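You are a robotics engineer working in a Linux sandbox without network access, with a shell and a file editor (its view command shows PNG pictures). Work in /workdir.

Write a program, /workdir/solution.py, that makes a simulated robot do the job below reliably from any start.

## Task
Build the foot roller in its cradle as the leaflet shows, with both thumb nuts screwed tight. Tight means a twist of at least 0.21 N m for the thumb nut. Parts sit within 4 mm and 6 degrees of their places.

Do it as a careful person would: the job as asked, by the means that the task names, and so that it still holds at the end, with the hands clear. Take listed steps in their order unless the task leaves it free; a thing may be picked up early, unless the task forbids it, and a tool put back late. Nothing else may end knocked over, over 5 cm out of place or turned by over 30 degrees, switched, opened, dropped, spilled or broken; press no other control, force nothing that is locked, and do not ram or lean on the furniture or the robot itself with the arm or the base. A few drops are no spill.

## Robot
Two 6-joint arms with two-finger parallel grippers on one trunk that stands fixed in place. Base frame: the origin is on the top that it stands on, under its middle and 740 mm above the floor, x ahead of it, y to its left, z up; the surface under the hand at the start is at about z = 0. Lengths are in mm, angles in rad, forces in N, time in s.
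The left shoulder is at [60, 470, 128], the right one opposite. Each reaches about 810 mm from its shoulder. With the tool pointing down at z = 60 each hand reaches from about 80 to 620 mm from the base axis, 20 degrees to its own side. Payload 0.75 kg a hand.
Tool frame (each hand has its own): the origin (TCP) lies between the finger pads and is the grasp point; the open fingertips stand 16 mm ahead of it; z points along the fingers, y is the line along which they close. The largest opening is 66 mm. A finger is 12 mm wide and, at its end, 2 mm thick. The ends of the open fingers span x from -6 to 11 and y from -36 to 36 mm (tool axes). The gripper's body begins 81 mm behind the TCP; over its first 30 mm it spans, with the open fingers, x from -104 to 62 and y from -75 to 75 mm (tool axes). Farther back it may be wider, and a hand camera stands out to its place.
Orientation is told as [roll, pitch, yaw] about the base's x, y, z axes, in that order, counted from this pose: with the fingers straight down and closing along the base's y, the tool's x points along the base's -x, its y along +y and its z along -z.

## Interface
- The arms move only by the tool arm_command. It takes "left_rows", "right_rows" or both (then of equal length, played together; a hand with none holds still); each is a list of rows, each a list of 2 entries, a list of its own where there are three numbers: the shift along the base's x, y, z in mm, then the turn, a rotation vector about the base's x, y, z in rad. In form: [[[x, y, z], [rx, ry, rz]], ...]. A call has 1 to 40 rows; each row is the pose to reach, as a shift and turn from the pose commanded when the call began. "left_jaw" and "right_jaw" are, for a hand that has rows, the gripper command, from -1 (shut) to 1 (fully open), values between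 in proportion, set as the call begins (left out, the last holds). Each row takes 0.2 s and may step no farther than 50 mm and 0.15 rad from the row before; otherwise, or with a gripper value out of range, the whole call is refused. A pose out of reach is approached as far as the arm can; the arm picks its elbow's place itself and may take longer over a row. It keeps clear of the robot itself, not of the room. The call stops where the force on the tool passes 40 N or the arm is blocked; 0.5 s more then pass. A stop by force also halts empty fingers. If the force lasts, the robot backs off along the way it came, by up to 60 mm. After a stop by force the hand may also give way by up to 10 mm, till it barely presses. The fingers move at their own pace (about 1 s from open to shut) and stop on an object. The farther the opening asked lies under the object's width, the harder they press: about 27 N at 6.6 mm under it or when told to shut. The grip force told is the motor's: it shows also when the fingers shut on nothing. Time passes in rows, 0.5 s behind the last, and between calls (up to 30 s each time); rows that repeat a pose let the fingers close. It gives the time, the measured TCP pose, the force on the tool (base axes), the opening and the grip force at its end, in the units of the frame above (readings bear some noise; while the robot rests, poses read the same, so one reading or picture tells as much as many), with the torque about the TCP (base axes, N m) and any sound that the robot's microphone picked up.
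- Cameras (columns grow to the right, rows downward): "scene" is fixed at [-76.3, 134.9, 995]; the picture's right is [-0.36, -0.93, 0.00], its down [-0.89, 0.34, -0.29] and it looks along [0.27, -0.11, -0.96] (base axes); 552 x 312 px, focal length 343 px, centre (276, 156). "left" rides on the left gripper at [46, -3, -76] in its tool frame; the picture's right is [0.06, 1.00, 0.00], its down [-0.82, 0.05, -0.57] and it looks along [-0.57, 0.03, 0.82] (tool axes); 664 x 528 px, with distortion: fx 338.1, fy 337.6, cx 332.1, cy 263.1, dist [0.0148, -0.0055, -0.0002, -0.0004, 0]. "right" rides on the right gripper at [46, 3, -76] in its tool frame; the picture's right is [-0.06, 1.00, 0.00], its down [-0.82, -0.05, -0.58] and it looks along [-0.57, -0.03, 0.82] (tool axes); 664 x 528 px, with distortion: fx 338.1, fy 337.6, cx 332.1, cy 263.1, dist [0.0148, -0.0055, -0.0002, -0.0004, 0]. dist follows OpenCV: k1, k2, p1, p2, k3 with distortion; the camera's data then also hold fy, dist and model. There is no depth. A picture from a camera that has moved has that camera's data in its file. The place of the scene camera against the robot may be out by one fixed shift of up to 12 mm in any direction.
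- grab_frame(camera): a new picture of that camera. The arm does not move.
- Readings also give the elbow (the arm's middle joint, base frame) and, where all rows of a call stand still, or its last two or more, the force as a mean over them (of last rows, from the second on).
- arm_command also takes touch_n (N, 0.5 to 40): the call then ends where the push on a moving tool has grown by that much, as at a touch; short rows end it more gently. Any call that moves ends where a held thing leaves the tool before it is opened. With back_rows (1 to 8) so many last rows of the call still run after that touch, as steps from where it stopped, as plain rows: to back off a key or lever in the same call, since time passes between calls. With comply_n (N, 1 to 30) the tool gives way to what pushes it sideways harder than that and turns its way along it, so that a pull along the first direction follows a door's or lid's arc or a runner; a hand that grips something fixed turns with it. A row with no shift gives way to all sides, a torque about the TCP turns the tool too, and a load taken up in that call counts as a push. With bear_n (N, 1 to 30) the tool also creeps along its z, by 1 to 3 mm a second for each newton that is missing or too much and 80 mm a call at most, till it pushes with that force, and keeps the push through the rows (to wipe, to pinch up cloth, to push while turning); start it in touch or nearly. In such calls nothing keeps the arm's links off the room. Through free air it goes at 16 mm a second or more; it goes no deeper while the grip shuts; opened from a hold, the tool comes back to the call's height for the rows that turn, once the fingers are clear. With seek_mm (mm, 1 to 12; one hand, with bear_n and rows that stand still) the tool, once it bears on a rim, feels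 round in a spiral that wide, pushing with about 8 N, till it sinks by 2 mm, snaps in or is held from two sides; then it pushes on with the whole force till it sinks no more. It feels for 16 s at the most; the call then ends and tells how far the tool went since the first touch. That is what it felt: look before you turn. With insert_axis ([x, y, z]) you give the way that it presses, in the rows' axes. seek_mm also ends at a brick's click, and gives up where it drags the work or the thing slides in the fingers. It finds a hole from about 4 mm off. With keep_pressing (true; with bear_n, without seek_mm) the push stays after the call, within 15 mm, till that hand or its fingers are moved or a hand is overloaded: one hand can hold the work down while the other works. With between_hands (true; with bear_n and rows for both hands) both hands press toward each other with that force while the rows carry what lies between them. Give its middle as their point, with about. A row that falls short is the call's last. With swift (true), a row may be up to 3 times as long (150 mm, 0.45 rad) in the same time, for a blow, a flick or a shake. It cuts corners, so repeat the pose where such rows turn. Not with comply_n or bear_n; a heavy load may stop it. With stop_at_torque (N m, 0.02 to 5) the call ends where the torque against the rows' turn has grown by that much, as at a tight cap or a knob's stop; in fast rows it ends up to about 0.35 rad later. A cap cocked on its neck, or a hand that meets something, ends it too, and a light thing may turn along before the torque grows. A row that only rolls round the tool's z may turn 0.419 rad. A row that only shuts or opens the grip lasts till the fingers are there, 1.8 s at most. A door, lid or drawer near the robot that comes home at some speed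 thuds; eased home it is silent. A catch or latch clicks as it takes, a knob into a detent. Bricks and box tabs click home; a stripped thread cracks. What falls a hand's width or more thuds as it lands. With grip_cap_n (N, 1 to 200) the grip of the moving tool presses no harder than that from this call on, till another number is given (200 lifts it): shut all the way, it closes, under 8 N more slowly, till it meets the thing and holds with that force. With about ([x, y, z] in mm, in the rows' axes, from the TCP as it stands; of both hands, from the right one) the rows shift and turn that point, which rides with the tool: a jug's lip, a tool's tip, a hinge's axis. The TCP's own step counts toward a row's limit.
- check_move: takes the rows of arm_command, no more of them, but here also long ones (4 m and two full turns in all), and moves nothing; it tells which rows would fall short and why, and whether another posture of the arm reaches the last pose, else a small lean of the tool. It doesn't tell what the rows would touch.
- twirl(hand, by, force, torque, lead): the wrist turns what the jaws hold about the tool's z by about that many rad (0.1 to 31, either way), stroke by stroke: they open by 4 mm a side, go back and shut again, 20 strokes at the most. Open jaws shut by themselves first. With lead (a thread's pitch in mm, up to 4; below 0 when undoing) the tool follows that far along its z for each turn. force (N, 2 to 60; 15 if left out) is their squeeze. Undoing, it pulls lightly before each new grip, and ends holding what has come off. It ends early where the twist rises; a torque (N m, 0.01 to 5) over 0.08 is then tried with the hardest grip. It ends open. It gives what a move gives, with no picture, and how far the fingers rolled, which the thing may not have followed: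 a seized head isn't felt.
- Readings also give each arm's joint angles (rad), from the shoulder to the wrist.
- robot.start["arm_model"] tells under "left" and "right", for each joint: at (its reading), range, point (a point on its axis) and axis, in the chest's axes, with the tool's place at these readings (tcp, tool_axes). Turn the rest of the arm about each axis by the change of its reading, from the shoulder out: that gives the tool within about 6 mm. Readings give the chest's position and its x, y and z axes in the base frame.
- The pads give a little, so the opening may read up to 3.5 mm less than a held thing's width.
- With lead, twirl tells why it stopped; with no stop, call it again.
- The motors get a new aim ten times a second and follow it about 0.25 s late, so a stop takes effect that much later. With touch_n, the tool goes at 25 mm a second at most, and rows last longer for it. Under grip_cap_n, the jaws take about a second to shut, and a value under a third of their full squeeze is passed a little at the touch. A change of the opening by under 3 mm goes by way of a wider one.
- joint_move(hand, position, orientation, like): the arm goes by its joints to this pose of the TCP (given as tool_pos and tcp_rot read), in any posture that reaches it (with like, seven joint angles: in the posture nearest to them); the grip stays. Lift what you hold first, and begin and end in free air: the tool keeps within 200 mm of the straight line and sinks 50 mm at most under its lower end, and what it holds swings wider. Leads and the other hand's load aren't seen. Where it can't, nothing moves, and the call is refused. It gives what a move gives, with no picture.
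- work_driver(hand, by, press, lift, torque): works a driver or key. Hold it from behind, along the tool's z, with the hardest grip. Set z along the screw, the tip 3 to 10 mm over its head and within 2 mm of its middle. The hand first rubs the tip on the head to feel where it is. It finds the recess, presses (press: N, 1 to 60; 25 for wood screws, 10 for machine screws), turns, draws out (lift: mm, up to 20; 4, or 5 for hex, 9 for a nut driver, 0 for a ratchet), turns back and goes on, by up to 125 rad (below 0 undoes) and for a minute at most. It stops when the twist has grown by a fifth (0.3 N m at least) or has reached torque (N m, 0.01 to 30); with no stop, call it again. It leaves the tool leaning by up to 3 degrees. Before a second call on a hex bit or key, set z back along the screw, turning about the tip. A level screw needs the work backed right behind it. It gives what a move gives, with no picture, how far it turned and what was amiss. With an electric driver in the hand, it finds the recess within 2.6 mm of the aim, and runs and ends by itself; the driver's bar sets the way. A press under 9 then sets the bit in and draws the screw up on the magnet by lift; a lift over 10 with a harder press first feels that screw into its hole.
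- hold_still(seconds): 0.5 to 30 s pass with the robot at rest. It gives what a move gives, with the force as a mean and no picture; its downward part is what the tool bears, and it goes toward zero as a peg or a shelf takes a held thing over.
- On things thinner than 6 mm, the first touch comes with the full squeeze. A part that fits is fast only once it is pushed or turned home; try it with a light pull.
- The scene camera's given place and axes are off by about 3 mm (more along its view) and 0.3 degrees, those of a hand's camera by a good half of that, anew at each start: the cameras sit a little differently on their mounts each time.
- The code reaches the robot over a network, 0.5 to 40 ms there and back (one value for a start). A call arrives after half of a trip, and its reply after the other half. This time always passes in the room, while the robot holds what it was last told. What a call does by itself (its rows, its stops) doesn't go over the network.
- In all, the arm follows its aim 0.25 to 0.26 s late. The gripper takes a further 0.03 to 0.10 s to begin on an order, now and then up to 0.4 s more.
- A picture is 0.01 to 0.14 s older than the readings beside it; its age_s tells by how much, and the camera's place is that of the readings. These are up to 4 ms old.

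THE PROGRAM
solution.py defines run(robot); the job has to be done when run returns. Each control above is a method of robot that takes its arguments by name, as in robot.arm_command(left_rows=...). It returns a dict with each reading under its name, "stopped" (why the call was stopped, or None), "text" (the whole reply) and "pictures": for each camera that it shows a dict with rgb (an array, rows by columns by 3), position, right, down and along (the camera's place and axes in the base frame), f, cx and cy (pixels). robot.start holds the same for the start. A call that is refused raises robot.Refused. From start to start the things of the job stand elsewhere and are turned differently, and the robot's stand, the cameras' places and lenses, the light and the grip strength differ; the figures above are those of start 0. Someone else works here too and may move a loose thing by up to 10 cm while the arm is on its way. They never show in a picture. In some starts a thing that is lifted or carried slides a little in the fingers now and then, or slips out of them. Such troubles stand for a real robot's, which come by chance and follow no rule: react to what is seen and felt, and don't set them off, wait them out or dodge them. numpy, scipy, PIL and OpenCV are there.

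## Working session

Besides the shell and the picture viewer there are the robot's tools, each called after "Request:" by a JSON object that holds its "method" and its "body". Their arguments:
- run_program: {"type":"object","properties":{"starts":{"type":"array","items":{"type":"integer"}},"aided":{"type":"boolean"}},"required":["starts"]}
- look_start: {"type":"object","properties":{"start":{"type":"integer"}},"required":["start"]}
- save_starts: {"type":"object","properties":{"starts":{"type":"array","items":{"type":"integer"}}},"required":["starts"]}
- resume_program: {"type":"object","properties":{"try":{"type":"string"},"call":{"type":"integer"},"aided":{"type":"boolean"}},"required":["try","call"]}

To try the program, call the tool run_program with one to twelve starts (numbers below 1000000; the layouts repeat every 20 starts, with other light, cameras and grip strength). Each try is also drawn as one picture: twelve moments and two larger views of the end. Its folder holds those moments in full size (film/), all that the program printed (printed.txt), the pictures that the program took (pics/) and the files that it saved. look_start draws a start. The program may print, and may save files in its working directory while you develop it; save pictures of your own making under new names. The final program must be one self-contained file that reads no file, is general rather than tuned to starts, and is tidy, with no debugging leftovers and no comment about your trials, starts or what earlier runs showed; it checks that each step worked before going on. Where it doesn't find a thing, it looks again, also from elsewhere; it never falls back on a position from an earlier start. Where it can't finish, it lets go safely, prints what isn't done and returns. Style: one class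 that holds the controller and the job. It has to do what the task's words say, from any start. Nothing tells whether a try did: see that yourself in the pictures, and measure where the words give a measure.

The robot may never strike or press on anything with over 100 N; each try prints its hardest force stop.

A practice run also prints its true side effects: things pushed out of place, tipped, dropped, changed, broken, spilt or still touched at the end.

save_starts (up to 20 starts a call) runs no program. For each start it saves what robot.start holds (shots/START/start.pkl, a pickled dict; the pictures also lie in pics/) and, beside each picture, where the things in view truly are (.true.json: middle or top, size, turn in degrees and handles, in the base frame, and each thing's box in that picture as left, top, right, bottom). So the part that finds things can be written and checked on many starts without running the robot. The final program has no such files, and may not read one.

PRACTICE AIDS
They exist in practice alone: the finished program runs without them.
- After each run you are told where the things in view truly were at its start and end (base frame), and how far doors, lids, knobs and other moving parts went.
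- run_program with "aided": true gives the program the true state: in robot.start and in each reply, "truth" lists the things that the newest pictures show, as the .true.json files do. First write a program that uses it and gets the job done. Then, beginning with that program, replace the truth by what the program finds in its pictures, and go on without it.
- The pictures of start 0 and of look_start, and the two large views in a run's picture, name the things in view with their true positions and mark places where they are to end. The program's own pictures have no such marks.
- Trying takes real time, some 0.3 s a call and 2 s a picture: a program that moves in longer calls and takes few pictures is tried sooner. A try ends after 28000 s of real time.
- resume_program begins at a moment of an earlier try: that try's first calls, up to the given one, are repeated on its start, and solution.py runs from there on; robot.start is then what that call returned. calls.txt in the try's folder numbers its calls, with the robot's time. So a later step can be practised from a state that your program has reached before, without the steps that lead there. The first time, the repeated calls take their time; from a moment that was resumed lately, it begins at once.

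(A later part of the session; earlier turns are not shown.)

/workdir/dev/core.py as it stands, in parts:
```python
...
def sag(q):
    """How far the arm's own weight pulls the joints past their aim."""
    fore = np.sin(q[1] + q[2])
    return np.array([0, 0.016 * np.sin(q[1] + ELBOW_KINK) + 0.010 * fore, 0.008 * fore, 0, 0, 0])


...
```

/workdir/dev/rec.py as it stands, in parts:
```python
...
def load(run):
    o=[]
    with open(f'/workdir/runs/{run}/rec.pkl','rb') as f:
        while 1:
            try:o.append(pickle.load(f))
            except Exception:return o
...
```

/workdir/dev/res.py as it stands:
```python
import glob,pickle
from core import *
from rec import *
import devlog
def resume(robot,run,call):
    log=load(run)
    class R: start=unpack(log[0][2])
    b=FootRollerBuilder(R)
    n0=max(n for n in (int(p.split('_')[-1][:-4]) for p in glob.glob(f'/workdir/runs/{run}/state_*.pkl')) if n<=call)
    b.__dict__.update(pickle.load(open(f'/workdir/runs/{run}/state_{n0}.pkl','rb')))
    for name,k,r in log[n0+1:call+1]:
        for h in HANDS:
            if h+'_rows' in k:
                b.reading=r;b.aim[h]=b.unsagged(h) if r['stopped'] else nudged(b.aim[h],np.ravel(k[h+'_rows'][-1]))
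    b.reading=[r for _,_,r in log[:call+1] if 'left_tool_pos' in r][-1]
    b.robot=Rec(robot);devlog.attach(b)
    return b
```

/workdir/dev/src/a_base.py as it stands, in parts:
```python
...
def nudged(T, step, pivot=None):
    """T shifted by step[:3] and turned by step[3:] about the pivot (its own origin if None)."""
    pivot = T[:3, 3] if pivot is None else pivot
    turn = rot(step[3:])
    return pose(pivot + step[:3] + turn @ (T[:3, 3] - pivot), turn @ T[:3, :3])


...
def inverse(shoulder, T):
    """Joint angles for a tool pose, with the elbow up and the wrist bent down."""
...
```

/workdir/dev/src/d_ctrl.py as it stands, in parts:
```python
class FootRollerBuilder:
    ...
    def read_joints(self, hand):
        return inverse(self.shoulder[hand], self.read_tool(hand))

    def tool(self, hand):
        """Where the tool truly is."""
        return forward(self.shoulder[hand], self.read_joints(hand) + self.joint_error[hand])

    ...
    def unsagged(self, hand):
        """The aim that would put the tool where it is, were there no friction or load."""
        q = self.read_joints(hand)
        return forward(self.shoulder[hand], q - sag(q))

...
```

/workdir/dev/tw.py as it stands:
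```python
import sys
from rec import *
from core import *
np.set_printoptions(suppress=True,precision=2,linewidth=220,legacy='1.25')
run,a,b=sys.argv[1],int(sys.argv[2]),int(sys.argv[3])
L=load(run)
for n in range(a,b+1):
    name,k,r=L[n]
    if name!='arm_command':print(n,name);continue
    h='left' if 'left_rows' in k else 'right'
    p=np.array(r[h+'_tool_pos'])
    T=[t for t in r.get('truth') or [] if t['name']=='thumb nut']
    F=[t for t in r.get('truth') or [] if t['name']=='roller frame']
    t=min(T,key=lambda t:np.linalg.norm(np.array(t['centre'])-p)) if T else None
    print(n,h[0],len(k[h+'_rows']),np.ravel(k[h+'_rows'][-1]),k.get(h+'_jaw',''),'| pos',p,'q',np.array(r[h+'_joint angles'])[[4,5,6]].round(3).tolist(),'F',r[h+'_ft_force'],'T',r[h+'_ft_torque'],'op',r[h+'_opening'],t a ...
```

```bash
cd /workdir/dev; python tw.py 013_start39 425 441; python - <<'EOF'
from rec import *
L=load('013_start22')
print(L[401][2]['text']);print(L[397][2]['text'])
EOF
grep -h "stroke" ../runs/013_start{22,25,34}/log.txt | head -40
```

```text
425 r 1 [ 0.17  0.7   0.01  0.   -0.   -0.  ]  | pos [283.  -58.2 183.9] q [0.042, 1.614, -0.532] F [3.6, 5.5, 0.4] T [-0.04, 0.08, 0.04] op 28.6 ([282.0, -53.0, 171.0], 72.0, 1) (-90.0, 0) 
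426 r 1 [  1.44   2.58 -23.84  -0.04   0.02  -0.  ]  | pos [283.1 -56.8 171.4] q [0.042, 1.613, -0.532] F [-4.5, -6.3, 0.6] T [-0.01, -0.06, 0.04] op 28.6 ([282.0, -51.0, 159.0], 72.0, 2) (-90.0, 0) 
427 r 1 [ 0.14  0.26 -3.12 -0.01  0.    0.  ]  | pos [283.6 -56.5 169.7] q [0.042, 1.613, -0.532] F [-3.2, -8.1, 2.3] T [0.07, 0.02, 0.02] op 28.4 ([282.0, -53.0, 157.0], 74.0, 1) (-90.0, 1) 
428 r 1 [0.   0.   5.92 0.   0.   0.  ]  | pos [283.9 -56.2 170.1] q [0.042, 1.627, -0.532] F [-4.9, -8.1, -3.3] T [0.11, -0.12, -0.02] op 28.5 ([283.0, -52.0, 157.0], 74.0, 1) (-90.0, 1) 
429 grab_frame
430 r 3 [0. 0. 0. 0. 0. 0.] -1.0 | pos [284.  -56.2 170.1] q [0.042, 1.628, -0.532] F [-2.4, -5.7, -2.4] T [0.04, -0.1, 0.0] op 28.6 ([283.0, -52.0, 157.0], 74.0, 1) (-90.0, 1) 
431 r 18 [0.   0.   0.   0.19 0.07 2.84]  | pos [282.7 -58.3 172. ] q [0.051, 1.677, 2.889] F [-6.6, -13.1, -0.7] T [0.12, 0.03, 0.1] op 28.6 ([282.0, -50.0, 159.0], -121.0, 1) (-90.0, 1) 
432 r 3 [0. 0. 0. 0. 0. 0.] 0.5757575757575757 | pos [284.  -55.9 171.7] q [0.052, 1.665, 2.894] F [-3.3, -4.8, -1.3] T [-0.08, 0.02, 0.07] op 51.9 ([280.0, -53.0, 156.0], -121.0, 0) (-90.0, 0) 
433 r 1 [ 0.  0. -3.  0.  0.  0.]  | pos [284.8 -54.4 171.6] q [0.052, 1.656, 2.894] F [0.8, 2.8, 2.3] T [-0.12, 0.0, 0.05] op 51.9 ([280.0, -53.0, 156.0], -121.0, 0) (-90.0, 0) 
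434 r 3 [0.   0.   0.   0.08 0.03 1.16]  | pos [285.8 -54.7 169.4] q [0.042, 1.648, 1.759] F [1.5, 0.9, 1.3] T [-0.04, 0.01, -0.03] op 51.9 ([280.0, -53.0, 156.0], -121.0, 0) (-90.0, 0) 
435 r 1 [ 0.    0.   -2.91  0.    0.    0.  ]  | pos [286.  -54.7 167.4] q [0.04, 1.641, 1.751] F [1.5, 2.1, 2.3] T [-0.03, 0.01, -0.04] op 51.9 ([280.0, -53.0, 156.0], -121.0, 0) (-90.0, 0) 
436 r 12 [ 0.    0.    0.   -0.11 -0.04 -1.63]  | pos [284.4 -56.5 162.4] q [0.056, 1.634, -2.901] F [-2.9, -4.3, -2.6] T [0.05, -0.06, -0.08] op 51.9 ([232.0, -53.0, 155.0], -120.0, 20) (-90.0, 20) 
437 r 1 [-1.79 -1.23  0.16 -0.01  0.01  0.  ]  | pos [282.9 -57.9 163.1] q [0.059, 1.644, -2.909] F [-2.6, -4.1, -2.7] T [0.05, -0.08, -0.04] op 51.9 ([231.0, -53.0, 155.0], -120.0, 21) (-90.0, 21) 
438 r 1 [-0.75 -0.23  0.07 -0.    0.    0.  ]  | pos [282.9 -57.9 163.2] q [0.059, 1.646, -2.909] F [0.1, -0.7, -0.9] T [0.01, -0.07, -0.06] op 51.9 ([230.0, -53.0, 155.0], -120.0, 21) (-90.0, 21) 
439 r 1 [-0.74 -0.23  0.07 -0.    0.    0.  ]  | pos [281.8 -58.5 165.1] q [0.061, 1.658, -2.909] F [-3.7, -6.2, -3.0] T [0.03, -0.09, -0.06] op 51.9 ([230.0, -53.0, 155.0], -120.0, 21) (-90.0, 21) 
440 r 3 [0. 0. 0. 0. 0. 0.] -1.0 | pos [282.1 -57.8 165.4] q [0.063, 1.655, -2.913] F [-0.3, -1.3, 0.7] T [-0.04, 0.05, 0.08] op 0.0 ([230.0, -53.0, 155.0], -120.0, 21) (-90.0, 21) 
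441 r 3 [0.   0.   2.37 0.   0.   0.  ] -0.5757575757575757 | pos [282.1 -57.3 165.4] q [0.065, 1.653, -2.913] F [0.7, -0.9, 0.1] T [0.0, -0.07, 0.02] op 13.9 ([230.0, -53.0, 155.0], -120.0, 21) (-90.0, 21) 
time: 625.1
left_tool_pos: [310.8, 399.4, 253.2]
left_tcp_rot: [-0.078, -0.047, -0.408]
left_ft_force: [-0.3, 0.5, -0.6]
left_mean force: [0.1, 0.06, -0.22]
left_ft_torque: [-0.02, -0.01, 0.04]
left_opening: 65.8
left_finger_force: 0.1
left_joint angles: [0.208, -0.344, 0.0, 1.843, 0.087, 1.614, -0.199]
left_elbow: [16.3, 480.5, 431.3]
right_tool_pos: [330.4, -99.0, 159.0]
right_tcp_rot: [0.079, -0.023, -2.398]
right_ft_force: [-0.2, 0.5, 0.9]
right_mean force: [0.28, 0.47, 0.22]
right_ft_torque: [0.2, -0.08, 0.01]
right_opening: 28.9
right_finger_force: 32.8
right_joint angles: [0.972, 0.384, 0.0, 1.272, -0.072, 1.524, -2.909]
right_elbow: [154.7, -335.9, 383.3]
right joints allow a turn about the tool's z of: [5.934, 0.0]
chest position: [-0.0, -0.0, 128.0]
chest axes: [[1.0, 0.0, 0.0], [0.0, 1.0, 0.0], [0.0, 0.0, 1.0]]
time: 618.3
left_tool_pos: [310.8, 399.4, 253.2]
left_tcp_rot: [-0.078, -0.047, -0.408]
left_ft_force: [-0.2, 1.1, -0.8]
left_ft_torque: [-0.01, -0.04, 0.0]
left_opening: 65.8
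left_finger_force: 0.1
left_joint angles: [0.208, -0.344, 0.0, 1.843, 0.087, 1.614, -0.199]
left_elbow: [16.3, 480.5, 431.3]
right_tool_pos: [331.0, -100.6, 159.2]
right_tcp_rot: [0.04, -0.079, -1.585]
right_ft_force: [-2.9, -2.5, 0.1]
right_ft_torque: [0.03, -0.16, -0.18]
right_opening: 28.8
right_finger_force: 15.9
right_joint angles: [0.97, 0.384, 0.0, 1.272, -0.077, 1.529, 2.559]
right_elbow: [152.3, -332.5, 383.6]
right joints allow a turn about the tool's z of: [0.524, -5.585]
chest position: [-0.0, -0.0, 128.0]
chest axes: [[1.0, 0.0, 0.0], [0.0, 1.0, 0.0], [0.0, 0.0, 1.0]]
stopped in row 29 (right hand): the torque grew by the amount asked; the commanded pose is now the measured one
[362 513] stroke False 0.13 28.50 [-0.9  2.7  1.4] 3.7 (87.0, 0, [145.0, 167.0])
[367 528] stroke False 0.10 28.50 [-0.7  1.6  0.9] 3.2 (117.0, 0, [144.0, 166.0])
[374 548] stroke False 0.06 28.50 [-1.  -0.3 -0. ] 2.2 (146.0, 0, [144.0, 165.0])
[379 564] stroke False 0.10 28.30 [-0.8  0.4 -0.3] 1.9 (176.0, 0, [143.0, 164.0])
[384 582] stroke False 0.09 28.60 [-0.7 -0.5 -0.6] 1.6 (-154.0, 0, [142.0, 163.0])
[392 601] stroke False 0.09 28.30 [-0.8  0.2 -1. ] 1.3 (-124.0, 0, [141.0, 162.0])
[397 618] stroke True -0.18 28.80 [-0.3 -0.1 -1.1] 0.0 (-75.0, 0, [140.0, 161.0])
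[419 641] stroke True -0.18 29.10 [-0.4  1.1 -1.1] 0.0 (-73.0, 0, [140.0, 161.0])
[443 663] stroke True -0.13 28.60 [-0.2  1.1 -1.3] 0.0 (-70.0, 0, [140.0, 161.0])
[517 754] stroke False 0.10 29.40 [-0.7 -1.5  2.1] 4.0 (45.0, 0, [146.0, 167.0])
[524 770] stroke False 0.14 29.20 [-1.1 -0.6 -1.7] 2.2 (75.0, 0, [145.0, 166.0])
[530 788] stroke False 0.08 29.30 [-0.9 -0.1 -3.2] 0.8 (105.0, 0, [144.0, 165.0])
[536 804] stroke False 0.11 29.60 [-0.3 -0.2  0.9] 1.7 (134.0, 0, [143.0, 164.0])
[542 821] stroke False 0.11 29.20 [ 0.7 -1.3 -1. ] 2.5 (161.0, 0, [142.0, 163.0])
[548 839] stroke False 0.11 28.80 [-0.9  0.  -2.6] 0.8 (-177.0, 0, [141.0, 162.0])
[553 856] stroke False 0.13 28.60 [-0.1  0.4 -1.3] 2.1 (-151.0, 1, [140.0, 161.0])
[558 866] stroke True -0.22 28.70 [ 0.2 -0.6 -0.3] 0.0 (178.0, 0, [140.0, 161.0])
[365 496] stroke False 0.11 28.40 [0.7 1.2 1.9] 3.1 (-150.0, 0, [145.0, 167.0])
[373 514] stroke False 0.10 28.50 [-0.6 -1.2 -0.1] 2.8 (-118.0, 0, [145.0, 166.0])
[379 531] stroke False 0.13 28.40 [-0.2  0.1 -0.3] 2.7 (-89.0, 1, [144.0, 165.0])
[384 546] stroke False 0.12 28.40 [ 0.2  0.  -1.4] 1.6 (-58.0, 0, [143.0, 164.0])
[391 564] stroke False 0.12 28.50 [-0.4 -0.1 -1.6] 1.3 (-29.0, 1, [142.0, 164.0])
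[398 582] stroke False 0.09 28.40 [-0.5 -0.3 -0.5] 0.8 (1.0, 0, [141.0, 162.0])
[403 597] stroke True -0.18 28.80 [-0.5  0.1 -1.4] 0.0 (37.0, 1, [140.0, 161.0])
[467 681] stroke False 0.08 28.90 [ 0.1 -1.4  2.1] 3.4 (-174.0, 1, [146.0, 167.0])
[474 700] stroke False 0.07 28.30 [ 0.2 -0.9 -0.8] 2.6 (-150.0, 1, [145.0, 166.0])
[479 716] stroke False 0.10 28.70 [ 0.2 -0.2 -1.5] 1.8 (-121.0, 1, [144.0, 165.0])
[488 738] stroke False 0.07 28.50 [ 0.2 -1.7 -1.6] -1.3 (-91.0, 1, [144.0, 165.0])
[493 756] stroke False 0.10 28.70 [ 1.8 -0.9 -0.4] -0.1 (-61.0, 1, [142.0, 164.0])
[500 776] stroke False 0.10 28.40 [ 0.1 -0.1  0. ] 0.3 (-31.0, 1, [141.0, 163.0])
[505 794] stroke False 0.05 28.70 [-0.3 -0.3  0.1] 0.4 (0.0, 1, [140.0, 162.0])
[510 804] stroke True -0.19 28.80 [-0.4  0.8  0.4] 0.0 (-35.0, 0, [140.0, 161.0])
[338 468] stroke False 0.11 28.60 [-0.3  1.6  3.5] 3.7 (-149.0, 0, [145.0, 167.0])
[346 487] stroke False 0.08 28.80 [-0.6 -0.8 -0.9] 2.2 (-120.0, 0, [145.0, 166.0])
[351 504] stroke False 0.14 28.60 [-0.7 -0.8 -1.3] 1.8 (-90.0, 0, [144.0, 165.0])
[358 523] stroke False 0.06 28.60 [-0.8  0.1 -1.8] 1.3 (-60.0, 0, [143.0, 164.0])
[365 542] stroke False 0.10 28.70 [-0.5  0.8 -0.1] 1.3 (-30.0, 0, [142.0, 163.0])
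[370 560] stroke False 0.10 28.50 [-0.8  0.8 -0.4] 1.0 (0.0, 0, [141.0, 162.0])
[375 576] stroke True -0.18 28.60 [-0.4  1.3 -0. ] 0.0 (42.0, 0, [140.0, 161.0])
[428 651] stroke False 0.09 28.70 [ 1.  -1.3  2.7] 3.9 (119.0, 0, [146.0, 167.0])
```

```bash
cd /workdir/runs; awk -F'[][ ]' '$2>=296 && $2<=397' 013_start39/log.txt | cut -c1-260; ls 013_start39/*.jpg | tail -30
```

```text
[301 422] steer 6 [ 0.23 -0.53] turn -0.0 z 4.00
[303 425] grip [ 0.13  0.26 -0.57] 35.80 30.80
[305 429] NOTE heard: thud
[305 429] STOPPED stopped in row 10 (right hand): the held thing left the tool; the commanded pose is now the measured one [264.9  -37.46 205.5 ]
[305 429] SETBACK stopped in row 10 (right hand): the held thing left the tool; the commanded pose is now the measured one
[307 432] regain [array([-1.42, -4.61,  1.1 , -0.  , -0.  , -0.01]), array([-0.53, -3.25, -1.61, -0.  ,  0.  , -0.01])]
[313 442] stock [('n', 415, 110, 0.1, 0), ('n', 283, -233, 0.2, 0), ('c', 401, -176, 0.8, 0), ('n', 499, -331, 0.2, 0)]
[320 460] stock [('n', 415, 110, 0.1, 0), ('n', 499, -331, 0.2, 0), ('b', 258, -262, 0.2, 0), ('c', 401, -177, 0.6, 0), ('n', 283, -227, 0.2, 0)]
[320 460] PLAN bead right lean 0.16 [ 258.   -262.37] False
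[323 468] close bead 68 0.67 [-2.43 -1.45 -0.13] [ 255.57 -263.82    0.21] ([252.0, -261.0, 16.0], -80.0, 180, [0.0, 33.0])
[326 471] steer 2 [-0.08  0.45] turn 0.0 z 8.00
[329 474] grip [-0.63 -1.26 -1.41] 36.00 30.60
[332 479] held [53, 51] 0.72 [ 0.67  0.75  0.7   1.36  8.63 -0.27] [285.67  51.64 163.14] ([281.0, 52.0, 179.0], -35.0, 176, [162.0, 197.0])
[332 479] sight 124 0.61 [0.06 0.05 0.27] [-0.07  1.19  1.12]
[334 482] steer 0 [-0.99 -0.03] turn 0.0 z 4.20
[336 483] sunk [0. 0.] [ -2.23   0.02 -11.06] 0.03 7.86 ([281.0, 30.0, 143.0], -34.0, 178, [126.0, 160.0])
[342 488] steer 5 [ 0.12 -0.25] turn 0.0 z 6.50
[344 489] sunk [0. 0.] [-0.59  1.65 -8.92] 0.03 6.79 ([279.0, 31.0, 132.0], -34.0, 178, [115.0, 149.0])
[345 491] down 0 [-0.97 -0.87 -0.5 ] -4.63 ([282.0, 31.0, 108.0], -34.0, 179, [91.0, 124.0])
[349 497] seated? bead [ 0.   0.  91.6] [1 1 1 1 1 1 1 1 1 1 0 0 0 0 0]
[349 497] CHECKPOINT bead
[349 497] PLAN cheek right lean 0.16 [ 401.36 -177.32] False
[351 501] close cheek 138 0.98 [-1.85  1.01 -0.71] [ 399.5  -176.31   -0.57] ([396.0, -175.0, 7.0], -84.0, 0, [0.0, 14.0])
[355 505] steer 3 [-0.04 -0.73] turn 0.0 z 7.60
[358 508] grip [-0.69  0.5  -0.44] 47.60 30.90
[361 513] held [129, 129] 0.93 [ 0.73  0.95 -0.12  0.85 -3.73  0.22] [284.42  26.85 174.5 ] ([280.0, 29.0, 181.0], -90.0, 1, [172.0, 191.0])
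[361 513] sight 0 0.00 [0. 0. 0.] [0. 0. 0.]
[364 516] steer 1 [0.19 0.18] turn -0.1 z 8.70
[366 518] sunk [0. 0.] [-0.8   0.17 -9.56] 0.03 7.98 ([281.0, 31.0, 146.0], -90.0, 2, [135.0, 156.0])
[367 519] steer 0 [-0.04  0.22] turn -0.1 z 5.40
[369 521] sunk [0. 0.] [-0.89  0.04 -6.76] 0.02 10.62 ([281.0, 31.0, 136.0], -90.0, 1, [127.0, 145.0])
[370 522] down 0 [-0.31 -0.31  1.01] -3.07 ([281.0, 31.0, 134.0], -90.0, 0, [126.0, 141.0])
[374 528] seated? cheek [  0.    0.  125.5] 137 0.85 [-0.22  0.19  0.38]
[374 528] CHECKPOINT cheek
[374 528] PLAN nut right lean 0.00 [ 282.57 -227.35] False
[376 531] close nut 52 1.00 [-2.75 -0.78 -0.56] [ 279.82 -228.14   -0.62] ([276.0, -227.0, 11.0], 38.0, 0, [0.0, 21.0])
[379 534] steer 2 [-0.2  -0.11] turn 0.0 z 8.70
[381 536] grip [-0.36  0.36 -0.08] 28.90 30.90
[384 541] held [22, 22] 0.85 [ 0.45  0.94  0.85 -0.22 -0.45 -0.  ] [286.24 -28.41 175.36] ([282.0, -27.0, 187.0], 70.0, 2, [176.0, 198.0])
[384 541] sight 113 0.85 [0.73 0.54 0.42] [ 1.45  0.39 -0.35]
[395 550] steer 9 [0.57 0.08] turn 0.0 z 4.80
[397 552] sunk [0. 0.] [ 1.1  -0.18 -0.81] 0.01 13.48 ([282.0, -50.0, 159.0], 71.0, 1, [149.0, 170.0])
013_start39/v0204_check.jpg
013_start39/v0206_close.jpg
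013_start39/v0213_sight.jpg
013_start39/v0231_check.jpg
013_start39/v0233_close.jpg
013_start39/v0242_sight.jpg
013_start39/v0264_check.jpg
013_start39/v0266_check.jpg
013_start39/v0268_check.jpg
013_start39/v0271_close.jpg
013_start39/v0279_sight.jpg
013_start39/v0292_check.jpg
013_start39/v0294_close.jpg
013_start39/v0323_close.jpg
013_start39/v0332_sight.jpg
013_start39/v0349_check.jpg
013_start39/v0351_close.jpg
013_start39/v0361_sight.jpg
013_start39/v0374_check.jpg
013_start39/v0376_close.jpg
013_start39/v0384_sight.jpg
013_start39/v0444_close.jpg
013_start39/v0451_sight.jpg
013_start39/v0487_close.jpg
013_start39/v0509_close.jpg
013_start39/v0518_sight.jpg
013_start39/v0556_close.jpg
013_start39/v0625_close.jpg
013_start39/v0692_close.jpg
013_start39/v0699_close.jpg
```

```bash
cd /workdir/dev; cat > tj.py <<'EOF'
import sys
from res import *
np.set_printoptions(suppress=True,precision=1,linewidth=220,legacy='1.25')
run,a,z=sys.argv[1],int(sys.argv[2]),int(sys.argv[3])
import os;os.chdir('/tmp')
class D:
    start={};Refused=Exception
b=resume(D,run,a-1)
L=load(run)
for n in range(a,z+1):
    name,k,r=L[n]
    if name!='arm_command':print(n,name);continue
    h='left' if 'left_rows' in k else 'right'
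    b.reading=r;b.aim[h]=b.unsagged(h) if r['stopped'] else nudged(b.aim[h],np.ravel(k[h+'_rows'][-1]))
    q=b.read_joints(h);qa=inverse(b.shoulder[h],b.aim[h])
    print(n,h[0],len(k[h+'_rows']),'tool',b.tool(h)[:3,3],'q',(q*1000).round(),'aim-q',((qa-q+sag(q))*1000).round(),'F',r[h+'_ft_force'],'op',r[h+'_opening'])
EOF
python tj.py 013_start39 383 437
```

```text
383 r 12 tool [286.1 -28.5 198.8] q [1084.  483.  976.   37. 1681. -493.] aim-q [ 3. 19.  3.  6.  2. -7.] F [0.8, 1.7, 2.9] op 28.5
384 grab_frame
385 r 4 tool [287.1 -50.9 187.2] q [1060.  415. 1124.   39. 1623. -528.] aim-q [ -6. -13.  13.   5.   0.  -5.] F [4.0, 8.7, 1.3] op 28.5
386 r 3 tool [287.5 -52.  179.2] q [1058.  412. 1155.   40. 1596. -532.] aim-q [-3. -1.  6.  4.  4.  1.] F [2.6, 4.9, 0.1] op 28.5
387 r 1 tool [287.2 -53.9 176.3] q [1056.  412. 1165.   41. 1595. -534.] aim-q [-1. -2. -4.  5. 10.  3.] F [4.3, 8.3, 2.1] op 28.5
388 r 1 tool [286.2 -53.3 176.3] q [1056.  414. 1162.   46. 1598. -533.] aim-q [-1. -3. -1.  4.  6.  3.] F [2.4, 5.2, 0.3] op 28.5
389 r 1 tool [286.  -53.2 176.4] q [1056.  413. 1163.   49. 1597. -534.] aim-q [-0. -2. -2.  1.  4.  4.] F [0.7, 0.3, -2.1] op 28.5
390 r 1 tool [286.1 -53.2 176.5] q [1055.  413. 1162.   49. 1597. -534.] aim-q [-0. -3. -1. -0.  2.  4.] F [0.5, 0.2, -1.8] op 28.5
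391 r 1 tool [286.6 -52.  176.5] q [1056.  412. 1164.   49. 1588. -534.] aim-q [-1. -1. -4. -1.  9.  4.] F [3.5, 6.9, 0.7] op 28.5
392 r 1 tool [286.7 -52.  176.5] q [1055.  412. 1164.   49. 1588. -534.] aim-q [-0. -2. -3. -3. 12.  4.] F [2.6, 4.8, 0.2] op 28.5
393 r 1 tool [287.6 -53.  176.5] q [1056.  412. 1164.   42. 1590. -534.] aim-q [-1. -1. -4.  3. 14.  4.] F [2.1, 4.8, 0.2] op 28.5
394 r 1 tool [286.7 -55.  176.5] q [1055.  412. 1164.   44. 1602. -534.] aim-q [ 0. -1. -3.  5.  4.  4.] F [-0.8, -0.3, -3.0] op 28.5
395 r 1 tool [286.  -53.  176.7] q [1055.  413. 1163.   50. 1596. -534.] aim-q [-0. -2. -2.  3.  3.  4.] F [1.8, 1.5, -1.1] op 28.5
396 r 1 tool [286.9 -51.7 171.3] q [1055.  423. 1164.   49. 1589. -534.] aim-q [-0. 22. -3.  4. 10.  4.] F [-0.7, -0.5, 1.6] op 28.5
397 r 1 tool [287.  -51.4 171.1] q [1055.  428. 1157.   50. 1596. -534.] aim-q [-0. 26.  4.  3.  3.  4.] F [-3.4, -5.4, 4.0] op 28.5
398 r 5 tool [288.  -51.9 180.3] q [1055.  411. 1153.   44. 1595. -532.] aim-q [ 5. -9. -0. -2.  8.  7.] F [3.7, 6.4, 0.2] op 28.6
399 grab_frame
400 r 1 tool [287.6 -52.7 182. ] q [1055.  406. 1156.   44. 1596. -532.] aim-q [ 5. -4. -3.  0. 15.  7.] F [3.5, 7.8, 1.6] op 28.6
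401 r 1 tool [286.6 -54.  181.7] q [1055.  406. 1157.   45. 1603. -533.] aim-q [ 5. -4. -3.  2. 13.  7.] F [3.2, 4.7, -0.1] op 28.6
402 r 1 tool [286.3 -55.  182. ] q [1055.  406. 1156.   46. 1609. -532.] aim-q [ 5. -4. -3.  3.  6.  7.] F [1.5, 0.5, -1.8] op 28.6
403 r 1 tool [286.3 -55.  182.1] q [1055.  405. 1157.   44. 1608. -532.] aim-q [ 4. -3. -4.  7.  2.  6.] F [0.0, 2.5, -0.4] op 28.6
404 r 1 tool [285.5 -53.1 182. ] q [1055.  406. 1156.   52. 1602. -532.] aim-q [ 5. -4. -3.  1.  3.  6.] F [1.9, 3.9, -0.5] op 28.6
405 r 1 tool [285.5 -53.1 182. ] q [1055.  406. 1156.   52. 1602. -532.] aim-q [ 5. -4. -3. -3.  4.  6.] F [2.6, 3.6, -0.6] op 28.6
406 r 1 tool [287.5 -53.1 182.3] q [1056.  405. 1156.   42. 1597. -532.] aim-q [ 4. -3. -3.  3.  9.  6.] F [2.1, 3.7, -0.3] op 28.6
407 r 1 tool [287.5 -53.2 182.3] q [1056.  405. 1156.   42. 1597. -532.] aim-q [ 4. -3. -3.  6. 13.  6.] F [4.7, 7.8, 0.8] op 28.6
408 r 1 tool [286.2 -54.9 182.3] q [1056.  405. 1156.   44. 1609. -532.] aim-q [ 4. -3. -3.  7.  5.  7.] F [1.4, 1.9, -1.4] op 28.6
409 r 1 tool [285.5 -54.  182.3] q [1055.  405. 1156.   50. 1606. -532.] aim-q [ 5. -3. -3.  3.  3.  6.] F [0.7, 2.3, 0.4] op 28.6
410 r 1 tool [285.7 -53.5 182.5] q [1055.  404. 1157.   50. 1602. -533.] aim-q [ 5. -2. -4.  1.  5.  7.] F [0.8, 2.3, -1.6] op 28.6
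411 r 1 tool [286.8 -51.  171. ] q [1056.  429. 1155.   50. 1597. -531.] aim-q [ 4. 22. -2.  1. 10.  6.] F [-2.8, -4.6, 2.2] op 28.6
412 r 1 tool [286.8 -50.9 170.9] q [1057.  431. 1153.   49. 1599. -531.] aim-q [ 3. 29.  0.  2.  8.  5.] F [-2.2, -4.9, 5.1] op 28.6
413 r 6 tool [288.6 -53.4 180.4] q [1056.  418. 1142.   36. 1613. -531.] aim-q [  5. -11.   0.   3.  -3.   5.] F [1.5, 2.7, -3.0] op 28.6
414 grab_frame
415 r 1 tool [287.5 -52.3 182.5] q [1057.  412. 1144.   42. 1607. -530.] aim-q [ 4. -5. -2.  4.  7.  5.] F [2.4, 5.8, -1.1] op 28.6
416 r 1 tool [287.3 -52.6 182.6] q [1056.  412. 1144.   43. 1610. -531.] aim-q [ 5. -5. -2.  4. 11.  5.] F [2.8, 4.4, -0.1] op 28.6
417 r 1 tool [286.4 -54.7 183.2] q [1056.  412. 1142.   42. 1622. -532.] aim-q [ 5. -5. -0.  7.  3.  7.] F [-0.7, 0.6, -1.5] op 28.6
418 r 1 tool [285.8 -52.7 183.1] q [1056.  411. 1144.   49. 1614. -532.] aim-q [ 5. -4. -2.  1.  8.  7.] F [4.8, 6.8, 1.3] op 28.6
419 r 1 tool [286.7 -53.3 183.4] q [1056.  410. 1144.   44. 1613. -531.] aim-q [ 5. -3. -2.  3. 11.  5.] F [2.2, 3.0, -0.6] op 28.6
420 r 1 tool [286.4 -54.2 182.1] q [1056.  411. 1148.   43. 1614. -532.] aim-q [ 5. -4. -6.  5. 11.  7.] F [4.9, 8.5, 1.3] op 28.6
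421 r 1 tool [286.3 -54.6 182.2] q [1057.  410. 1149.   41. 1615. -532.] aim-q [ 4. -3. -7.  8.  8.  6.] F [0.3, 2.2, -1.3] op 28.6
422 r 1 tool [285.8 -53.1 182.1] q [1056.  411. 1147.   48. 1612. -530.] aim-q [ 5. -4. -5.  3.  8.  5.] F [3.1, 5.1, 0.0] op 28.6
423 r 1 tool [285.7 -53.1 182.2] q [1056.  409. 1149.   49. 1609. -531.] aim-q [ 5. -2. -7. -1. 11.  5.] F [2.6, 4.2, -1.9] op 28.6
424 r 1 tool [286.2 -54.5 182.5] q [1056.  409. 1149.   44. 1615. -533.] aim-q [ 5. -2. -7.  1.  5.  7.] F [0.9, 0.6, -2.2] op 28.6
425 r 1 tool [286.5 -54.1 182.6] q [1057.  410. 1148.   42. 1613. -532.] aim-q [ 5. -3. -6.  4.  4.  7.] F [3.6, 5.5, 0.4] op 28.6
426 r 1 tool [286.6 -52.7 169.9] q [1058.  435. 1151.   42. 1610. -531.] aim-q [ 4. 23. -8.  4.  7.  6.] F [-4.5, -6.3, 0.6] op 28.6
427 r 1 tool [287.1 -52.4 168.2] q [1057.  441. 1146.   42. 1614. -531.] aim-q [ 4. 24. -4.  5.  3.  6.] F [-3.2, -8.1, 2.3] op 28.4
428 r 1 tool [287.4 -52.1 168.6] q [1057.  448. 1133.   42. 1626. -531.] aim-q [  4.  16. -11.   4.  10.   6.] F [-4.9, -8.1, -3.3] op 28.5
429 grab_frame
430 r 3 tool [287.5 -52.1 168.6] q [1057.  449. 1133.   42. 1627. -531.] aim-q [  4.  16. -11.   4.  10.   6.] F [-2.4, -5.7, -2.4] op 28.6
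431 r 18 tool [286.2 -54.2 170.2] q [1053.  467. 1098.   51. 1678. 2888.] aim-q [  8.  -2.  24.  -5. -41.  18.] F [-6.6, -13.1, -0.7] op 28.6
432 r 3 tool [287.5 -51.8 170. ] q [1053.  468. 1098.   52. 1664. 2894.] aim-q [  8.  -2.  24.  -5. -28.  12.] F [-3.3, -4.8, -1.3] op 51.9
433 r 1 tool [288.2 -50.3 169.9] q [1053.  469. 1097.   52. 1658. 2894.] aim-q [  8.  -4.  36.  -5. -31.  12.] F [0.8, 2.8, 2.3] op 51.9
434 r 3 tool [289.3 -50.6 167.8] q [1056.  468. 1105.   41. 1648. 1761.] aim-q [  6.  -3.  27.   6. -21. -14.] F [1.5, 0.9, 1.3] op 51.9
435 r 1 tool [289.5 -50.6 165.8] q [1056.  468. 1112.   39. 1641. 1752.] aim-q [  5.  -3.  31.   7. -24.  -5.] F [1.5, 2.1, 2.3] op 51.9
436 r 12 tool [287.9 -52.5 160.6] q [ 1050.   468.  1129.    56.  1635. -2901.] aim-q [ 11.  -3.  13. -10. -18.  -5.] F [-2.9, -4.3, -2.6] op 51.9
437 r 1 tool [286.4 -53.9 161.3] q [ 1050.   467.  1129.    59.  1645. -2907.] aim-q [ 12.  -2.  13.  -8. -18.   2.] F [-2.6, -4.1, -2.7] op 51.9
```

```bash
cd /workdir/runs; awk -F'[][ ]' '$2>=100 && $2<=135' 013_start21/log.txt | cut -c1-260; echo; grep -h "close axle" 013_start*/log.txt | cut -c1-150; echo;  awk -F'[][ ]' '$2>=300 && $2<=400' 013_start24/log.txt | cut -c1-220
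```

```text
[102 180] steer 3 [ 0.17 -0.4 ] turn 0.0 z 4.30
[104 181] sunk [0. 0.] [-1.02 -0.03 -8.08] 0.02 6.79 ([280.0, 75.0, 80.0], -159.0, 1, [17.0, 143.0])
[105 182] down 0 [-0.54  0.62  0.89] -2.39 ([279.0, 76.0, 76.0], -160.0, 0, [13.0, 138.0])
[109 188] seated? axle [46.  0. 13.] 85 0.87 [-0.02  0.33 -0.13]
[109 188] CHECKPOINT axle
[109 188] PLAN roller right lean 0.00 [143.05  66.99] False
[112 197] close roller 110 1.00 [-0.26  0.07  0.55] [142.79  67.06   0.3 ] ([144.0, 65.0, 25.0], -152.0, 0, [0.0, 49.0])
[113 199] steer 0 [-0.01  0.71] turn -0.0 z 7.90
[115 201] grip [-0.05 -1.77 -3.22] 0.00 17.20
[115 201] SETBACK the roller is not in the fingers
[124 220] stock [('r', 223, 211, 2.2, 0), ('r', 346, 387, 2.1, 0), ('b', 527, -226, 1.0, 0), ('n', 406, -81, 0.4, 0), ('n', 392, -149, 0.2, 0), ('r', 112, 27, 1.4, 0), ('r', 157, 334, 0.3, 0), ('b', 265, -379, 0.2, 0), ('b', 334, -359, 0.2, 0), ('c', 122, -187
[124 220] PLAN roller right lean 0.00 [112.08  26.57] False
[127 231] close roller 110 1.00 [ 0.32 -1.67  0.27] [112.41  24.9    0.3 ] ([116.0, 27.0, 25.0], -153.0, 0, [0.0, 49.0])
[130 234] steer 2 [-0.59  0.45] turn -0.0 z 6.80
[133 237] grip [ 0.14 -0.08 -2.63] 35.80 24.70

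[46 111] close axle 64 0.89 [ 0.38 -0.34  0.06] [368.89 223.64   6.41] ([374.0, 224.0, 69.0], -97.0, 0, [6.0, 131.0])
[70 140] close axle 61 0.85 [-1.59  1.18 -0.  ] [372.38 269.82   6.37] ([378.0, 269.0, 69.0], -99.0, 0, [6.0, 131.0])
[89 164] close axle 44 0.61 [-4.07  2.04 -0.07] [375.98 315.52   6.56] ([382.0, 315.0, 69.0], -99.0, 0, [6.0, 131.0])
[46 100] close axle 32 0.44 [-2.03  0.48 -0.01] [445.63 271.65   5.8 ] ([449.0, 269.0, 69.0], -88.0, 0, [6.0, 131.0])
[73 133] close axle 11 0.15 [0.38 2.77 0.  ] [450.58 229.26   5.94] ([449.0, 225.0, 69.0], -86.0, 0, [6.0, 131.0])
[83 152] close axle 37 0.51 [-1.8   1.25 -0.11] [444.31 229.26   5.45] ([449.0, 225.0, 69.0], -86.0, 0, [6.0, 131.0])
[112 185] close axle 37 0.51 [-2.12  0.5   0.05] [446.81 183.32   5.77] ([450.0, 181.0, 69.0], -86.0, 0, [6.0, 131.0])
[46 98] close axle 37 0.51 [ 2.37 -0.24  0.05] [380.78 377.44   6.57] ([386.0, 376.0, 69.0], -122.0, 0, [6.0, 131.0])
[72 130] close axle 31 0.42 [-1.43  1.6  -0.01] [354.79 339.67   6.84] ([359.0, 339.0, 69.0], -120.0, 0, [6.0, 131.0])
[98 163] close axle 38 0.53 [-2.96  1.1  -0.01] [329.45 301.63   6.85] ([333.0, 302.0, 69.0], -120.0, 0, [6.0, 131.0])
[46 99] close axle 52 0.72 [-0.68 -0.67  0.05] [399.73 218.74   6.22] ([401.0, 221.0, 69.0], -96.0, 0, [6.0, 131.0])
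[73 131] close axle 42 0.58 [-3.5   1.84 -0.07] [402.15 266.61   5.99] ([404.0, 266.0, 69.0], -97.0, 0, [6.0, 131.0])
[95 158] close axle 36 0.49 [-4.61  0.91  0.04] [406.08 310.36   6.04] ([406.0, 312.0, 69.0], -97.0, 0, [6.0, 131.0])
[46 98] close axle 40 0.56 [-0.57 -0.73 -0.1 ] [405.06 298.96   6.09] ([404.0, 297.0, 69.0], -80.0, 0, [6.0, 131.0])
[75 131] close axle 30 0.42 [-4.03  0.84  0.01] [410.71 256.14   6.22] ([410.0, 253.0, 69.0], -78.0, 0, [6.0, 131.0])
[97 160] close axle 35 0.49 [-4.94  1.29 -0.03] [418.65 212.43   6.2 ] ([417.0, 211.0, 69.0], -78.0, 0, [6.0, 131.0])
[46 98] close axle 55 0.76 [-1.62 -0.05  0.02] [361.92 220.27   5.89] ([362.0, 218.0, 69.0], -100.0, 0, [6.0, 131.0])
[68 125] close axle 50 0.69 [-3.89  1.18 -0.11] [367.7  265.85   5.88] ([367.0, 264.0, 69.0], -102.0, 0, [6.0, 131.0])
[94 154] close axle 18 0.25 [-0.6   0.03  0.01] [379.36 308.84   6.22] ([374.0, 309.0, 69.0], -103.0, 0, [6.0, 131.0])
[104 170] close axle 3 0.04 [ 0.93  1.78 -0.01] [363.85 268.3    5.81] ([374.0, 309.0, 69.0], -103.0, 0, [6.0, 131.0])
[108 176] close axle 41 0.55 [-0.8  -0.24 -0.05] [372.99 311.31   5.51] ([374.0, 309.0, 69.0], -103.0, 0, [6.0, 131.0])
[46 100] close axle 54 0.75 [-1.44 -1.22  0.03] [376.24 269.22   6.02] ([377.0, 270.0, 69.0], -91.0, 0, [6.0, 131.0])
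[67 127] close axle 52 0.72 [-3.2   1.75 -0.09] [374.37 317.11   6.06] ([377.0, 315.0, 69.0], -92.0, 0, [6.0, 131.0])
[88 153] close axle 37 0.51 [-5.45  0.83 -0.02] [374.07 361.05   5.92] ([376.0, 361.0, 69.0], -93.0, 0, [6.0, 131.0])
[46 97] close axle 49 0.68 [-0.03 -0.14 -0.01] [372.04 152.5    6.13] ([377.0, 152.0, 69.0], -85.0, 0, [6.0, 131.0])
[66 123] close axle 47 0.65 [-2.48  3.73 -0.09] [365.21 201.51   5.99] ([371.0, 199.0, 69.0], -86.0, 0, [6.0, 131.0])
[87 148] close axle 36 0.49 [-3.42  5.25 -0.04] [360.02 248.16   6.16] ([365.0, 247.0, 69.0], -86.0, 0, [6.0, 131.0])
[68 128] close axle 35 0.49 [ 0.08 -0.46  0.05] [460.05 211.96   6.64] ([461.0, 213.0, 69.0], -104.0, 0, [6.0, 131.0])
[88 154] close axle 38 0.52 [-2.03  1.79 -0.07] [446.63 170.51   6.48] ([449.0, 169.0, 69.0], -102.0, 0, [6.0, 131.0])
[108 181] close axle 49 0.68 [-2.55  0.72  0.05] [435.28 125.45   6.46] ([437.0, 127.0, 69.0], -102.0, 0, [6.0, 131.0])
[46 97] close axle 43 0.60 [1.46 0.72 0.03] [402.17 317.08   6.12] ([395.0, 322.0, 69.0], -91.0, 0, [6.0, 131.0])
[66 124] close axle 44 0.61 [-0.79  2.04 -0.08] [397.85 273.85   5.62] ([392.0, 277.0, 69.0], -90.0, 0, [6.0, 131.0])
[86 149] close axle 45 0.62 [-2.29  1.02  0.02] [394.97 227.17   5.67] ([389.0, 233.0, 69.0], -90.0, 0, [6.0, 131.0])
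[46 100] close axle 47 0.65 [-0.01 -0.05  0.06] [289.5  169.94   6.45] ([285.0, 174.0, 69.0], -93.0, 0, [6.0, 131.0])
[67 125] close axle 46 0.64 [-1.96  2.16 -0.02] [290.14 217.13   6.17] ([285.0, 221.0, 69.0], -94.0, 0, [6.0, 131.0])
[90 152] close axle 36 0.50 [-2.5   4.   -0.02] [292.23 263.59   6.18] ([287.0, 267.0, 69.0], -94.0, 0, [6.0, 131.0])
[46 97] close axle 27 0.38 [-0.4   0.47 -0.03] [427.89 255.11   6.91] ([424.0, 256.0, 69.0], -89.0, 0, [6.0, 131.0])
[56 115] close axle 34 0.47 [-0.12 -0.22 -0.01] [428.31 209.26   6.22] ([425.0, 211.0, 69.0], -89.0, 0, [6.0, 131.0])
[81 144] close axle 30 0.42 [-3.73  3.15  0.01] [424.29 257.41   6.01] ([422.0, 257.0, 69.0], -91.0, 0, [6.0, 131.0])
[106 172] close axle 35 0.49 [-2.73  1.66 -0.03] [425.19 300.26   6.17] ([420.0, 303.0, 69.0], -91.0, 0, [6.0, 131.0])

[300 428] down 0 [0.14 0.14 0.06] -3.97 ([279.0, 29.0, 108.0], 137.0, 1, [91.0, 124.0])
[304 435] seated? bead [ 0.   0.  91.6] [1 1 1 1 1 1 1 1 1 1 0 0 0 0 0]
[304 435] CHECKPOINT bead
[304 435] PLAN cheek right lean 0.16 [ 379.79 -117.83] False
[306 439] close cheek 139 0.99 [-0.03 -0.03  0.16] [ 379.76 -117.86    0.07] ([383.0, -127.0, 7.0], -78.0, 0, [0.0, 14.0])
[311 444] steer 4 [-0.44 -0.17] turn -0.0 z 4.90
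[313 446] grip [-0.54 -1.15  0.05] 47.30 32.50
[316 451] held [37, 37] 0.26 [-0.24 -0.86  0.34  0.94 26.01  6.07] [279.82  28.46 167.87] ([283.0, -39.0, 175.0], -90.0, 1, [168.0, 183.0])
[316 451] sight 0 0.00 [0. 0. 0.] [0. 0. 0.]
[319 454] steer 1 [-0.28  0.06] turn -0.2 z 5.70
[321 455] sunk [0. 0.] [-0.44  1.   -8.08] 0.03 8.26 ([280.0, -38.0, 155.0], -90.0, 6, [136.0, 173.0])
[322 457] steer 0 [ 0.34 -0.55] turn -0.4 z 3.90
[323 457] sunk [0. 0.] [0.52 0.17 2.58] 0.01 14.36 ([281.0, -37.0, 154.0], -90.0, 7, [134.0, 174.0])
[326 460] held [39, 45] 0.31 [  1.63  -0.78  -1.19  -0.02 114.29   0.29] [277.04  26.65 141.9 ] ([281.0, -38.0, 157.0], -90.0, 8, [136.0, 177.0])
[327 460] steer 1 [-0.55  0.33] turn -0.1 z 5.70
[328 461] sunk [-0.25  0.  ] [ 2.16 -1.27  2.39] 0.01 14.37 ([282.0, -36.0, 154.0], -90.0, 8, [134.0, 174.0])
[332 464] held [37, 41] 0.29 [  0.38  -0.95  -1.31   1.37 101.72   4.85] [276.27  27.34 143.03] ([280.0, -39.0, 158.0], -89.0, 8, [137.0, 179.0])
[334 466] steer 2 [ 0.62 -0.12] turn 0.0 z 8.00
[335 467] sunk [-0.5  0. ] [ 1.4  -1.17  2.68] 0.01 14.71 ([282.0, -36.0, 155.0], -90.0, 8, [134.0, 175.0])
[338 469] held [46, 40] 0.32 [ 0.34 -0.51 -2.35 -2.33 66.2  -9.07] [276.62  27.1  142.77] ([280.0, -39.0, 156.0], -90.0, 8, [136.0, 177.0])
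[339 470] steer 1 [ 0.38 -0.16] turn -0.4 z 7.20
[340 470] sunk [-0.5  0. ] [ 1.29 -0.57  2.59] 0.01 14.55 ([282.0, -36.0, 154.0], -90.0, 7, [134.0, 174.0])
[343 473] held [39, 46] 0.32 [ 0.33 -0.6  -1.68 -1.22 92.47 -4.08] [276.33  26.98 140.72] ([280.0, -39.0, 155.0], -90.0, 8, [135.0, 176.0])
[345 474] steer 2 [ 0.52 -0.37] turn -0.5 z 5.30
[346 475] sunk [-0.75  0.  ] [ 1.61 -1.21  2.39] 0.01 14.38 ([282.0, -36.0, 154.0], -90.0, 7, [134.0, 174.0])
[348 476] held [29, 46] 0.32 [-0.04 -0.7  -1.32 -1.27 98.94 -1.65] [277.26  29.79 140.08] ([281.0, -37.0, 154.0], -90.0, 7, [135.0, 174.0])
[350 478] steer 2 [0.02 0.18] turn -0.4 z 2.80
[351 479] sunk [-0.75  0.  ] [-1.45  0.04  2.56] 0.01 14.35 ([281.0, -39.0, 155.0], -90.0, 8, [134.0, 175.0])
[354 481] held [28, 49] 0.35 [-0.55 -0.86 -1.23  0.54 96.43  2.18] [277.44  28.78 143.01] ([281.0, -38.0, 157.0], -90.0, 8, [137.0, 178.0])
[354 481] steer 0 [0.04 0.42] turn -0.4 z 5.50
[355 482] sunk [-0.25  0.5 ] [ 1.36 -0.11  2.48] 0.01 14.46 ([281.0, -36.0, 154.0], -90.0, 7, [134.0, 174.0])
[359 485] held [33, 44] 0.31 [ -0.15  -0.83  -1.13   0.48 101.52   1.44] [276.77  28.18 144.  ] ([280.0, -39.0, 159.0], -90.0, 8, [138.0, 179.0])
[359 485] steer 0 [0.22 0.31] turn -0.4 z 6.80
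[360 486] sunk [-0.5   0.75] [1.05 0.07 2.66] 0.02 14.63 ([281.0, -37.0, 155.0], -90.0, 8, [134.0, 175.0])
[364 489] held [41, 54] 0.38 [  1.56  -1.07  -0.24   2.22 134.51   7.34] [277.06  26.2  143.44] ([280.0, -39.0, 159.0], -90.0, 8, [139.0, 179.0])
[365 490] steer 1 [ 0.05 -0.23] turn -0.4 z 7.90
[366 491] sunk [-0.5   1.25] [1.55 0.3  2.47] 0.02 14.45 ([281.0, -36.0, 154.0], -90.0, 7, [134.0, 174.0])
[369 493] held [41, 49] 0.37 [ 5.44 -0.81 -2.96 -0.5  89.14  0.96] [277.4   22.87 141.18] ([281.0, -38.0, 155.0], -89.0, 7, [135.0, 175.0])
[370 494] steer 1 [0.17 0.56] turn -0.3 z 3.70
[371 495] sunk [-0.75 -1.  ] [ 1.07 -1.41  2.79] 0.01 14.71 ([282.0, -37.0, 154.0], -90.0, 7, [135.0, 174.0])
[371 495] SETBACK the cheek does not go in
[374 498] held [23, 19] 0.16 [ 1.3   0.22  0.01  1.23 21.55  4.84] [ 379.37 -120.8    43.68] ([396.0, -186.0, 59.0], -78.0, 7, [40.0, 77.0])
[377 502] steer 2 [-0.48 -0.14] turn -0.0 z 4.80
[382 506] PLAN cheek right lean 0.16 [ 379.76 -117.86] False
[384 507] close cheek 48 0.30 [-1.59 14.3   0.02] [ 378.17 -103.56    0.09] ([397.0, -186.0, 7.0], -78.0, 0, [0.0, 14.0])
[384 507] SETBACK the cheek is not where it was
[392 522] stock [('n', 116, 127, 1.0, 0), ('n', 289, -358, 0.4, 0), ('c', 397, -183, 1.0, 0)]
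[392 522] PLAN cheek right lean 0.16 [ 396.95 -183.3 ] False
[394 526] close cheek 140 1.00 [-0.82 -0.83  0.26] [ 396.13 -184.12   -0.49] ([397.0, -186.0, 7.0], -78.0, 0, [0.0, 14.0])
[398 530] steer 3 [-0.54  0.2 ] turn -0.0 z 3.10
[400 532] grip [ 0.02  0.7  -0.52] 47.60 32.70
```

```bash
cd /workdir/runs; ls -la --time-style=full-iso 013_start34 | head -30; ls -d --time-style=full-iso -l 0*_start* | awk '{print $7,$9}' | cut -c1-8,19-; cat 013_start34/printed.txt; ls 013_start34/pics | wc -l; cd ../dev; python - <<'EOF'
from rec import *
L=load('013_start34')
t=0;idle=0
for (n0,k0,r0),(n,k,r) in zip(L,L[1:]):
    pass
prev=0;rows=0;calls=0
for n,k,r in L[1:]:
    if n=='arm_command':
        rows+=len(k.get('left_rows') or k.get('right_rows'));calls+=1
print(rows,calls,len(L),[r['time'] for n,k,r in L if 'time' in r][-1])
print([ (n,list(r['pictures'])) for n,k,r in L[1:5]])
EOF
```

```text
total 34204
drwxr-xr-x  4 agent agent     4096 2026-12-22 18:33:18.357363294 +0000 .
drwxr-xr-x 73 agent agent     4096 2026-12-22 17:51:20.841257110 +0000 ..
-rw-r--r--  1 agent agent    11752 1970-01-01 00:00:00.000000000 +0000 calls.txt
drwxr-xr-x  2 agent agent     4096 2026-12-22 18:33:18.157363286 +0000 film
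-rw-r--r--  1 agent agent  1176280 1970-01-01 00:00:00.000000000 +0000 film.png
-rw-r--r--  1 agent agent    15224 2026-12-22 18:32:47.541019265 +0000 log.txt
drwxr-xr-x  2 agent agent     4096 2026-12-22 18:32:47.172816892 +0000 pics
-rw-r--r--  1 agent agent       56 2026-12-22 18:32:47.541019265 +0000 printed.txt
-rw-r--r--  1 agent agent 28356200 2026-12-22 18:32:50.897362136 +0000 rec.pkl
-rw-r--r--  1 agent agent      179 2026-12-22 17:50:54.992807752 +0000 solution.py
-rw-r--r--  1 agent agent    15408 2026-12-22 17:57:29.099025899 +0000 state_103.pkl
-rw-r--r--  1 agent agent    15419 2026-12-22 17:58:27.384394098 +0000 state_132.pkl
-rw-r--r--  1 agent agent    15430 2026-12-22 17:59:24.835114380 +0000 state_155.pkl
-rw-r--r--  1 agent agent    15441 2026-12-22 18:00:24.782697117 +0000 state_182.pkl
-rw-r--r--  1 agent agent    15452 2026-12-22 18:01:29.058695481 +0000 state_206.pkl
-rw-r--r--  1 agent agent    15463 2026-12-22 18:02:51.981361512 +0000 state_241.pkl
-rw-r--r--  1 agent agent    15474 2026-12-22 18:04:03.796202608 +0000 state_267.pkl
-rw-r--r--  1 agent agent    15485 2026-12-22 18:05:01.454157618 +0000 state_293.pkl
-rw-r--r--  1 agent agent    15496 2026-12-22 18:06:39.145295842 +0000 state_320.pkl
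-rw-r--r--  1 agent agent    16153 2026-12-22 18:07:20.914604978 +0000 state_334.pkl
-rw-r--r--  1 agent agent    15506 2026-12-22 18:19:50.440386040 +0000 state_398.pkl
-rw-r--r--  1 agent agent    16123 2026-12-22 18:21:00.113364704 +0000 state_424.pkl
-rw-r--r--  1 agent agent    15268 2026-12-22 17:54:56.531344474 +0000 state_44.pkl
-rw-r--r--  1 agent agent    15499 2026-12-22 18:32:47.541019265 +0000 state_498.pkl
-rw-r--r--  1 agent agent    15317 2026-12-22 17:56:01.171650298 +0000 state_64.pkl
-rw-r--r--  1 agent agent    15363 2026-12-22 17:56:49.578539161 +0000 state_85.pkl
-rw-r--r--  1 agent agent   137403 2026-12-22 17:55:21.297267252 +0000 v0046_close.jpg
-rw-r--r--  1 agent agent   100274 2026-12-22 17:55:38.137267962 +0000 v0052_sight.jpg
-rw-r--r--  1 agent agent   147610 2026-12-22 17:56:01.077268930 +0000 v0064_check.jpg
15:32:44 002_start0
15:37:18 003_start0
15:45:42 004_start1
15:43:37 004_start12
15:43:45 004_start13
15:43:38 004_start2
15:50:52 005_start1
15:51:08 005_start12
15:52:06 005_start13
15:51:08 005_start2
16:03:54 006_start11
16:03:57 006_start15
16:04:07 006_start17
16:04:02 006_start18
16:03:49 006_start2
16:04:03 006_start3
16:04:06 006_start4
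16:03:54 006_start9
16:16:32 007_start0
16:19:14 007_start12
16:16:32 007_start2
16:20:12 007_start4
16:29:11 008_start0
16:31:07 008_start1
16:29:16 008_start10
16:30:16 008_start11
16:29:36 008_start2
16:31:00 008_start3
16:30:15 008_start4
16:32:31 008_start5
16:28:13 008_start6
16:29:49 008_start7
16:29:24 008_start8
16:29:52 008_start9
16:41:07 009_start0
16:46:28 009_start12
16:41:15 009_start2
16:45:42 009_start4
17:03:04 010_start0
17:04:35 010_start1
17:04:00 010_start10
17:00:05 010_start11
17:01:22 010_start12
17:00:50 010_start15
17:04:16 010_start2
17:04:24 010_start3
17:04:19 010_start4
17:04:09 010_start5
17:03:52 010_start6
17:03:19 010_start7
17:32:00 011_start0
17:25:15 011_start10
17:25:54 011_start11
17:24:54 011_start12
17:21:22 011_start15
17:33:01 011_start3
17:33:11 011_start7
17:31:47 011_start8
17:44:24 012_start10
18:17:31 013_start21
18:39:44 013_start22
18:42:57 013_start24
18:35:42 013_start25
18:42:21 013_start26
18:38:20 013_start29
19:11:30 013_start33
18:33:18 013_start34
18:19:47 013_start35
18:43:10 013_start36
18:36:05 013_start37
18:25:58 013_start39
The foot roller is built and both thumb nuts are tight.
132
2331 436 500 797.7
[('arm_command', []), ('grab_frame', ['left']), ('arm_command', []), ('grab_frame', ['left'])]
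```

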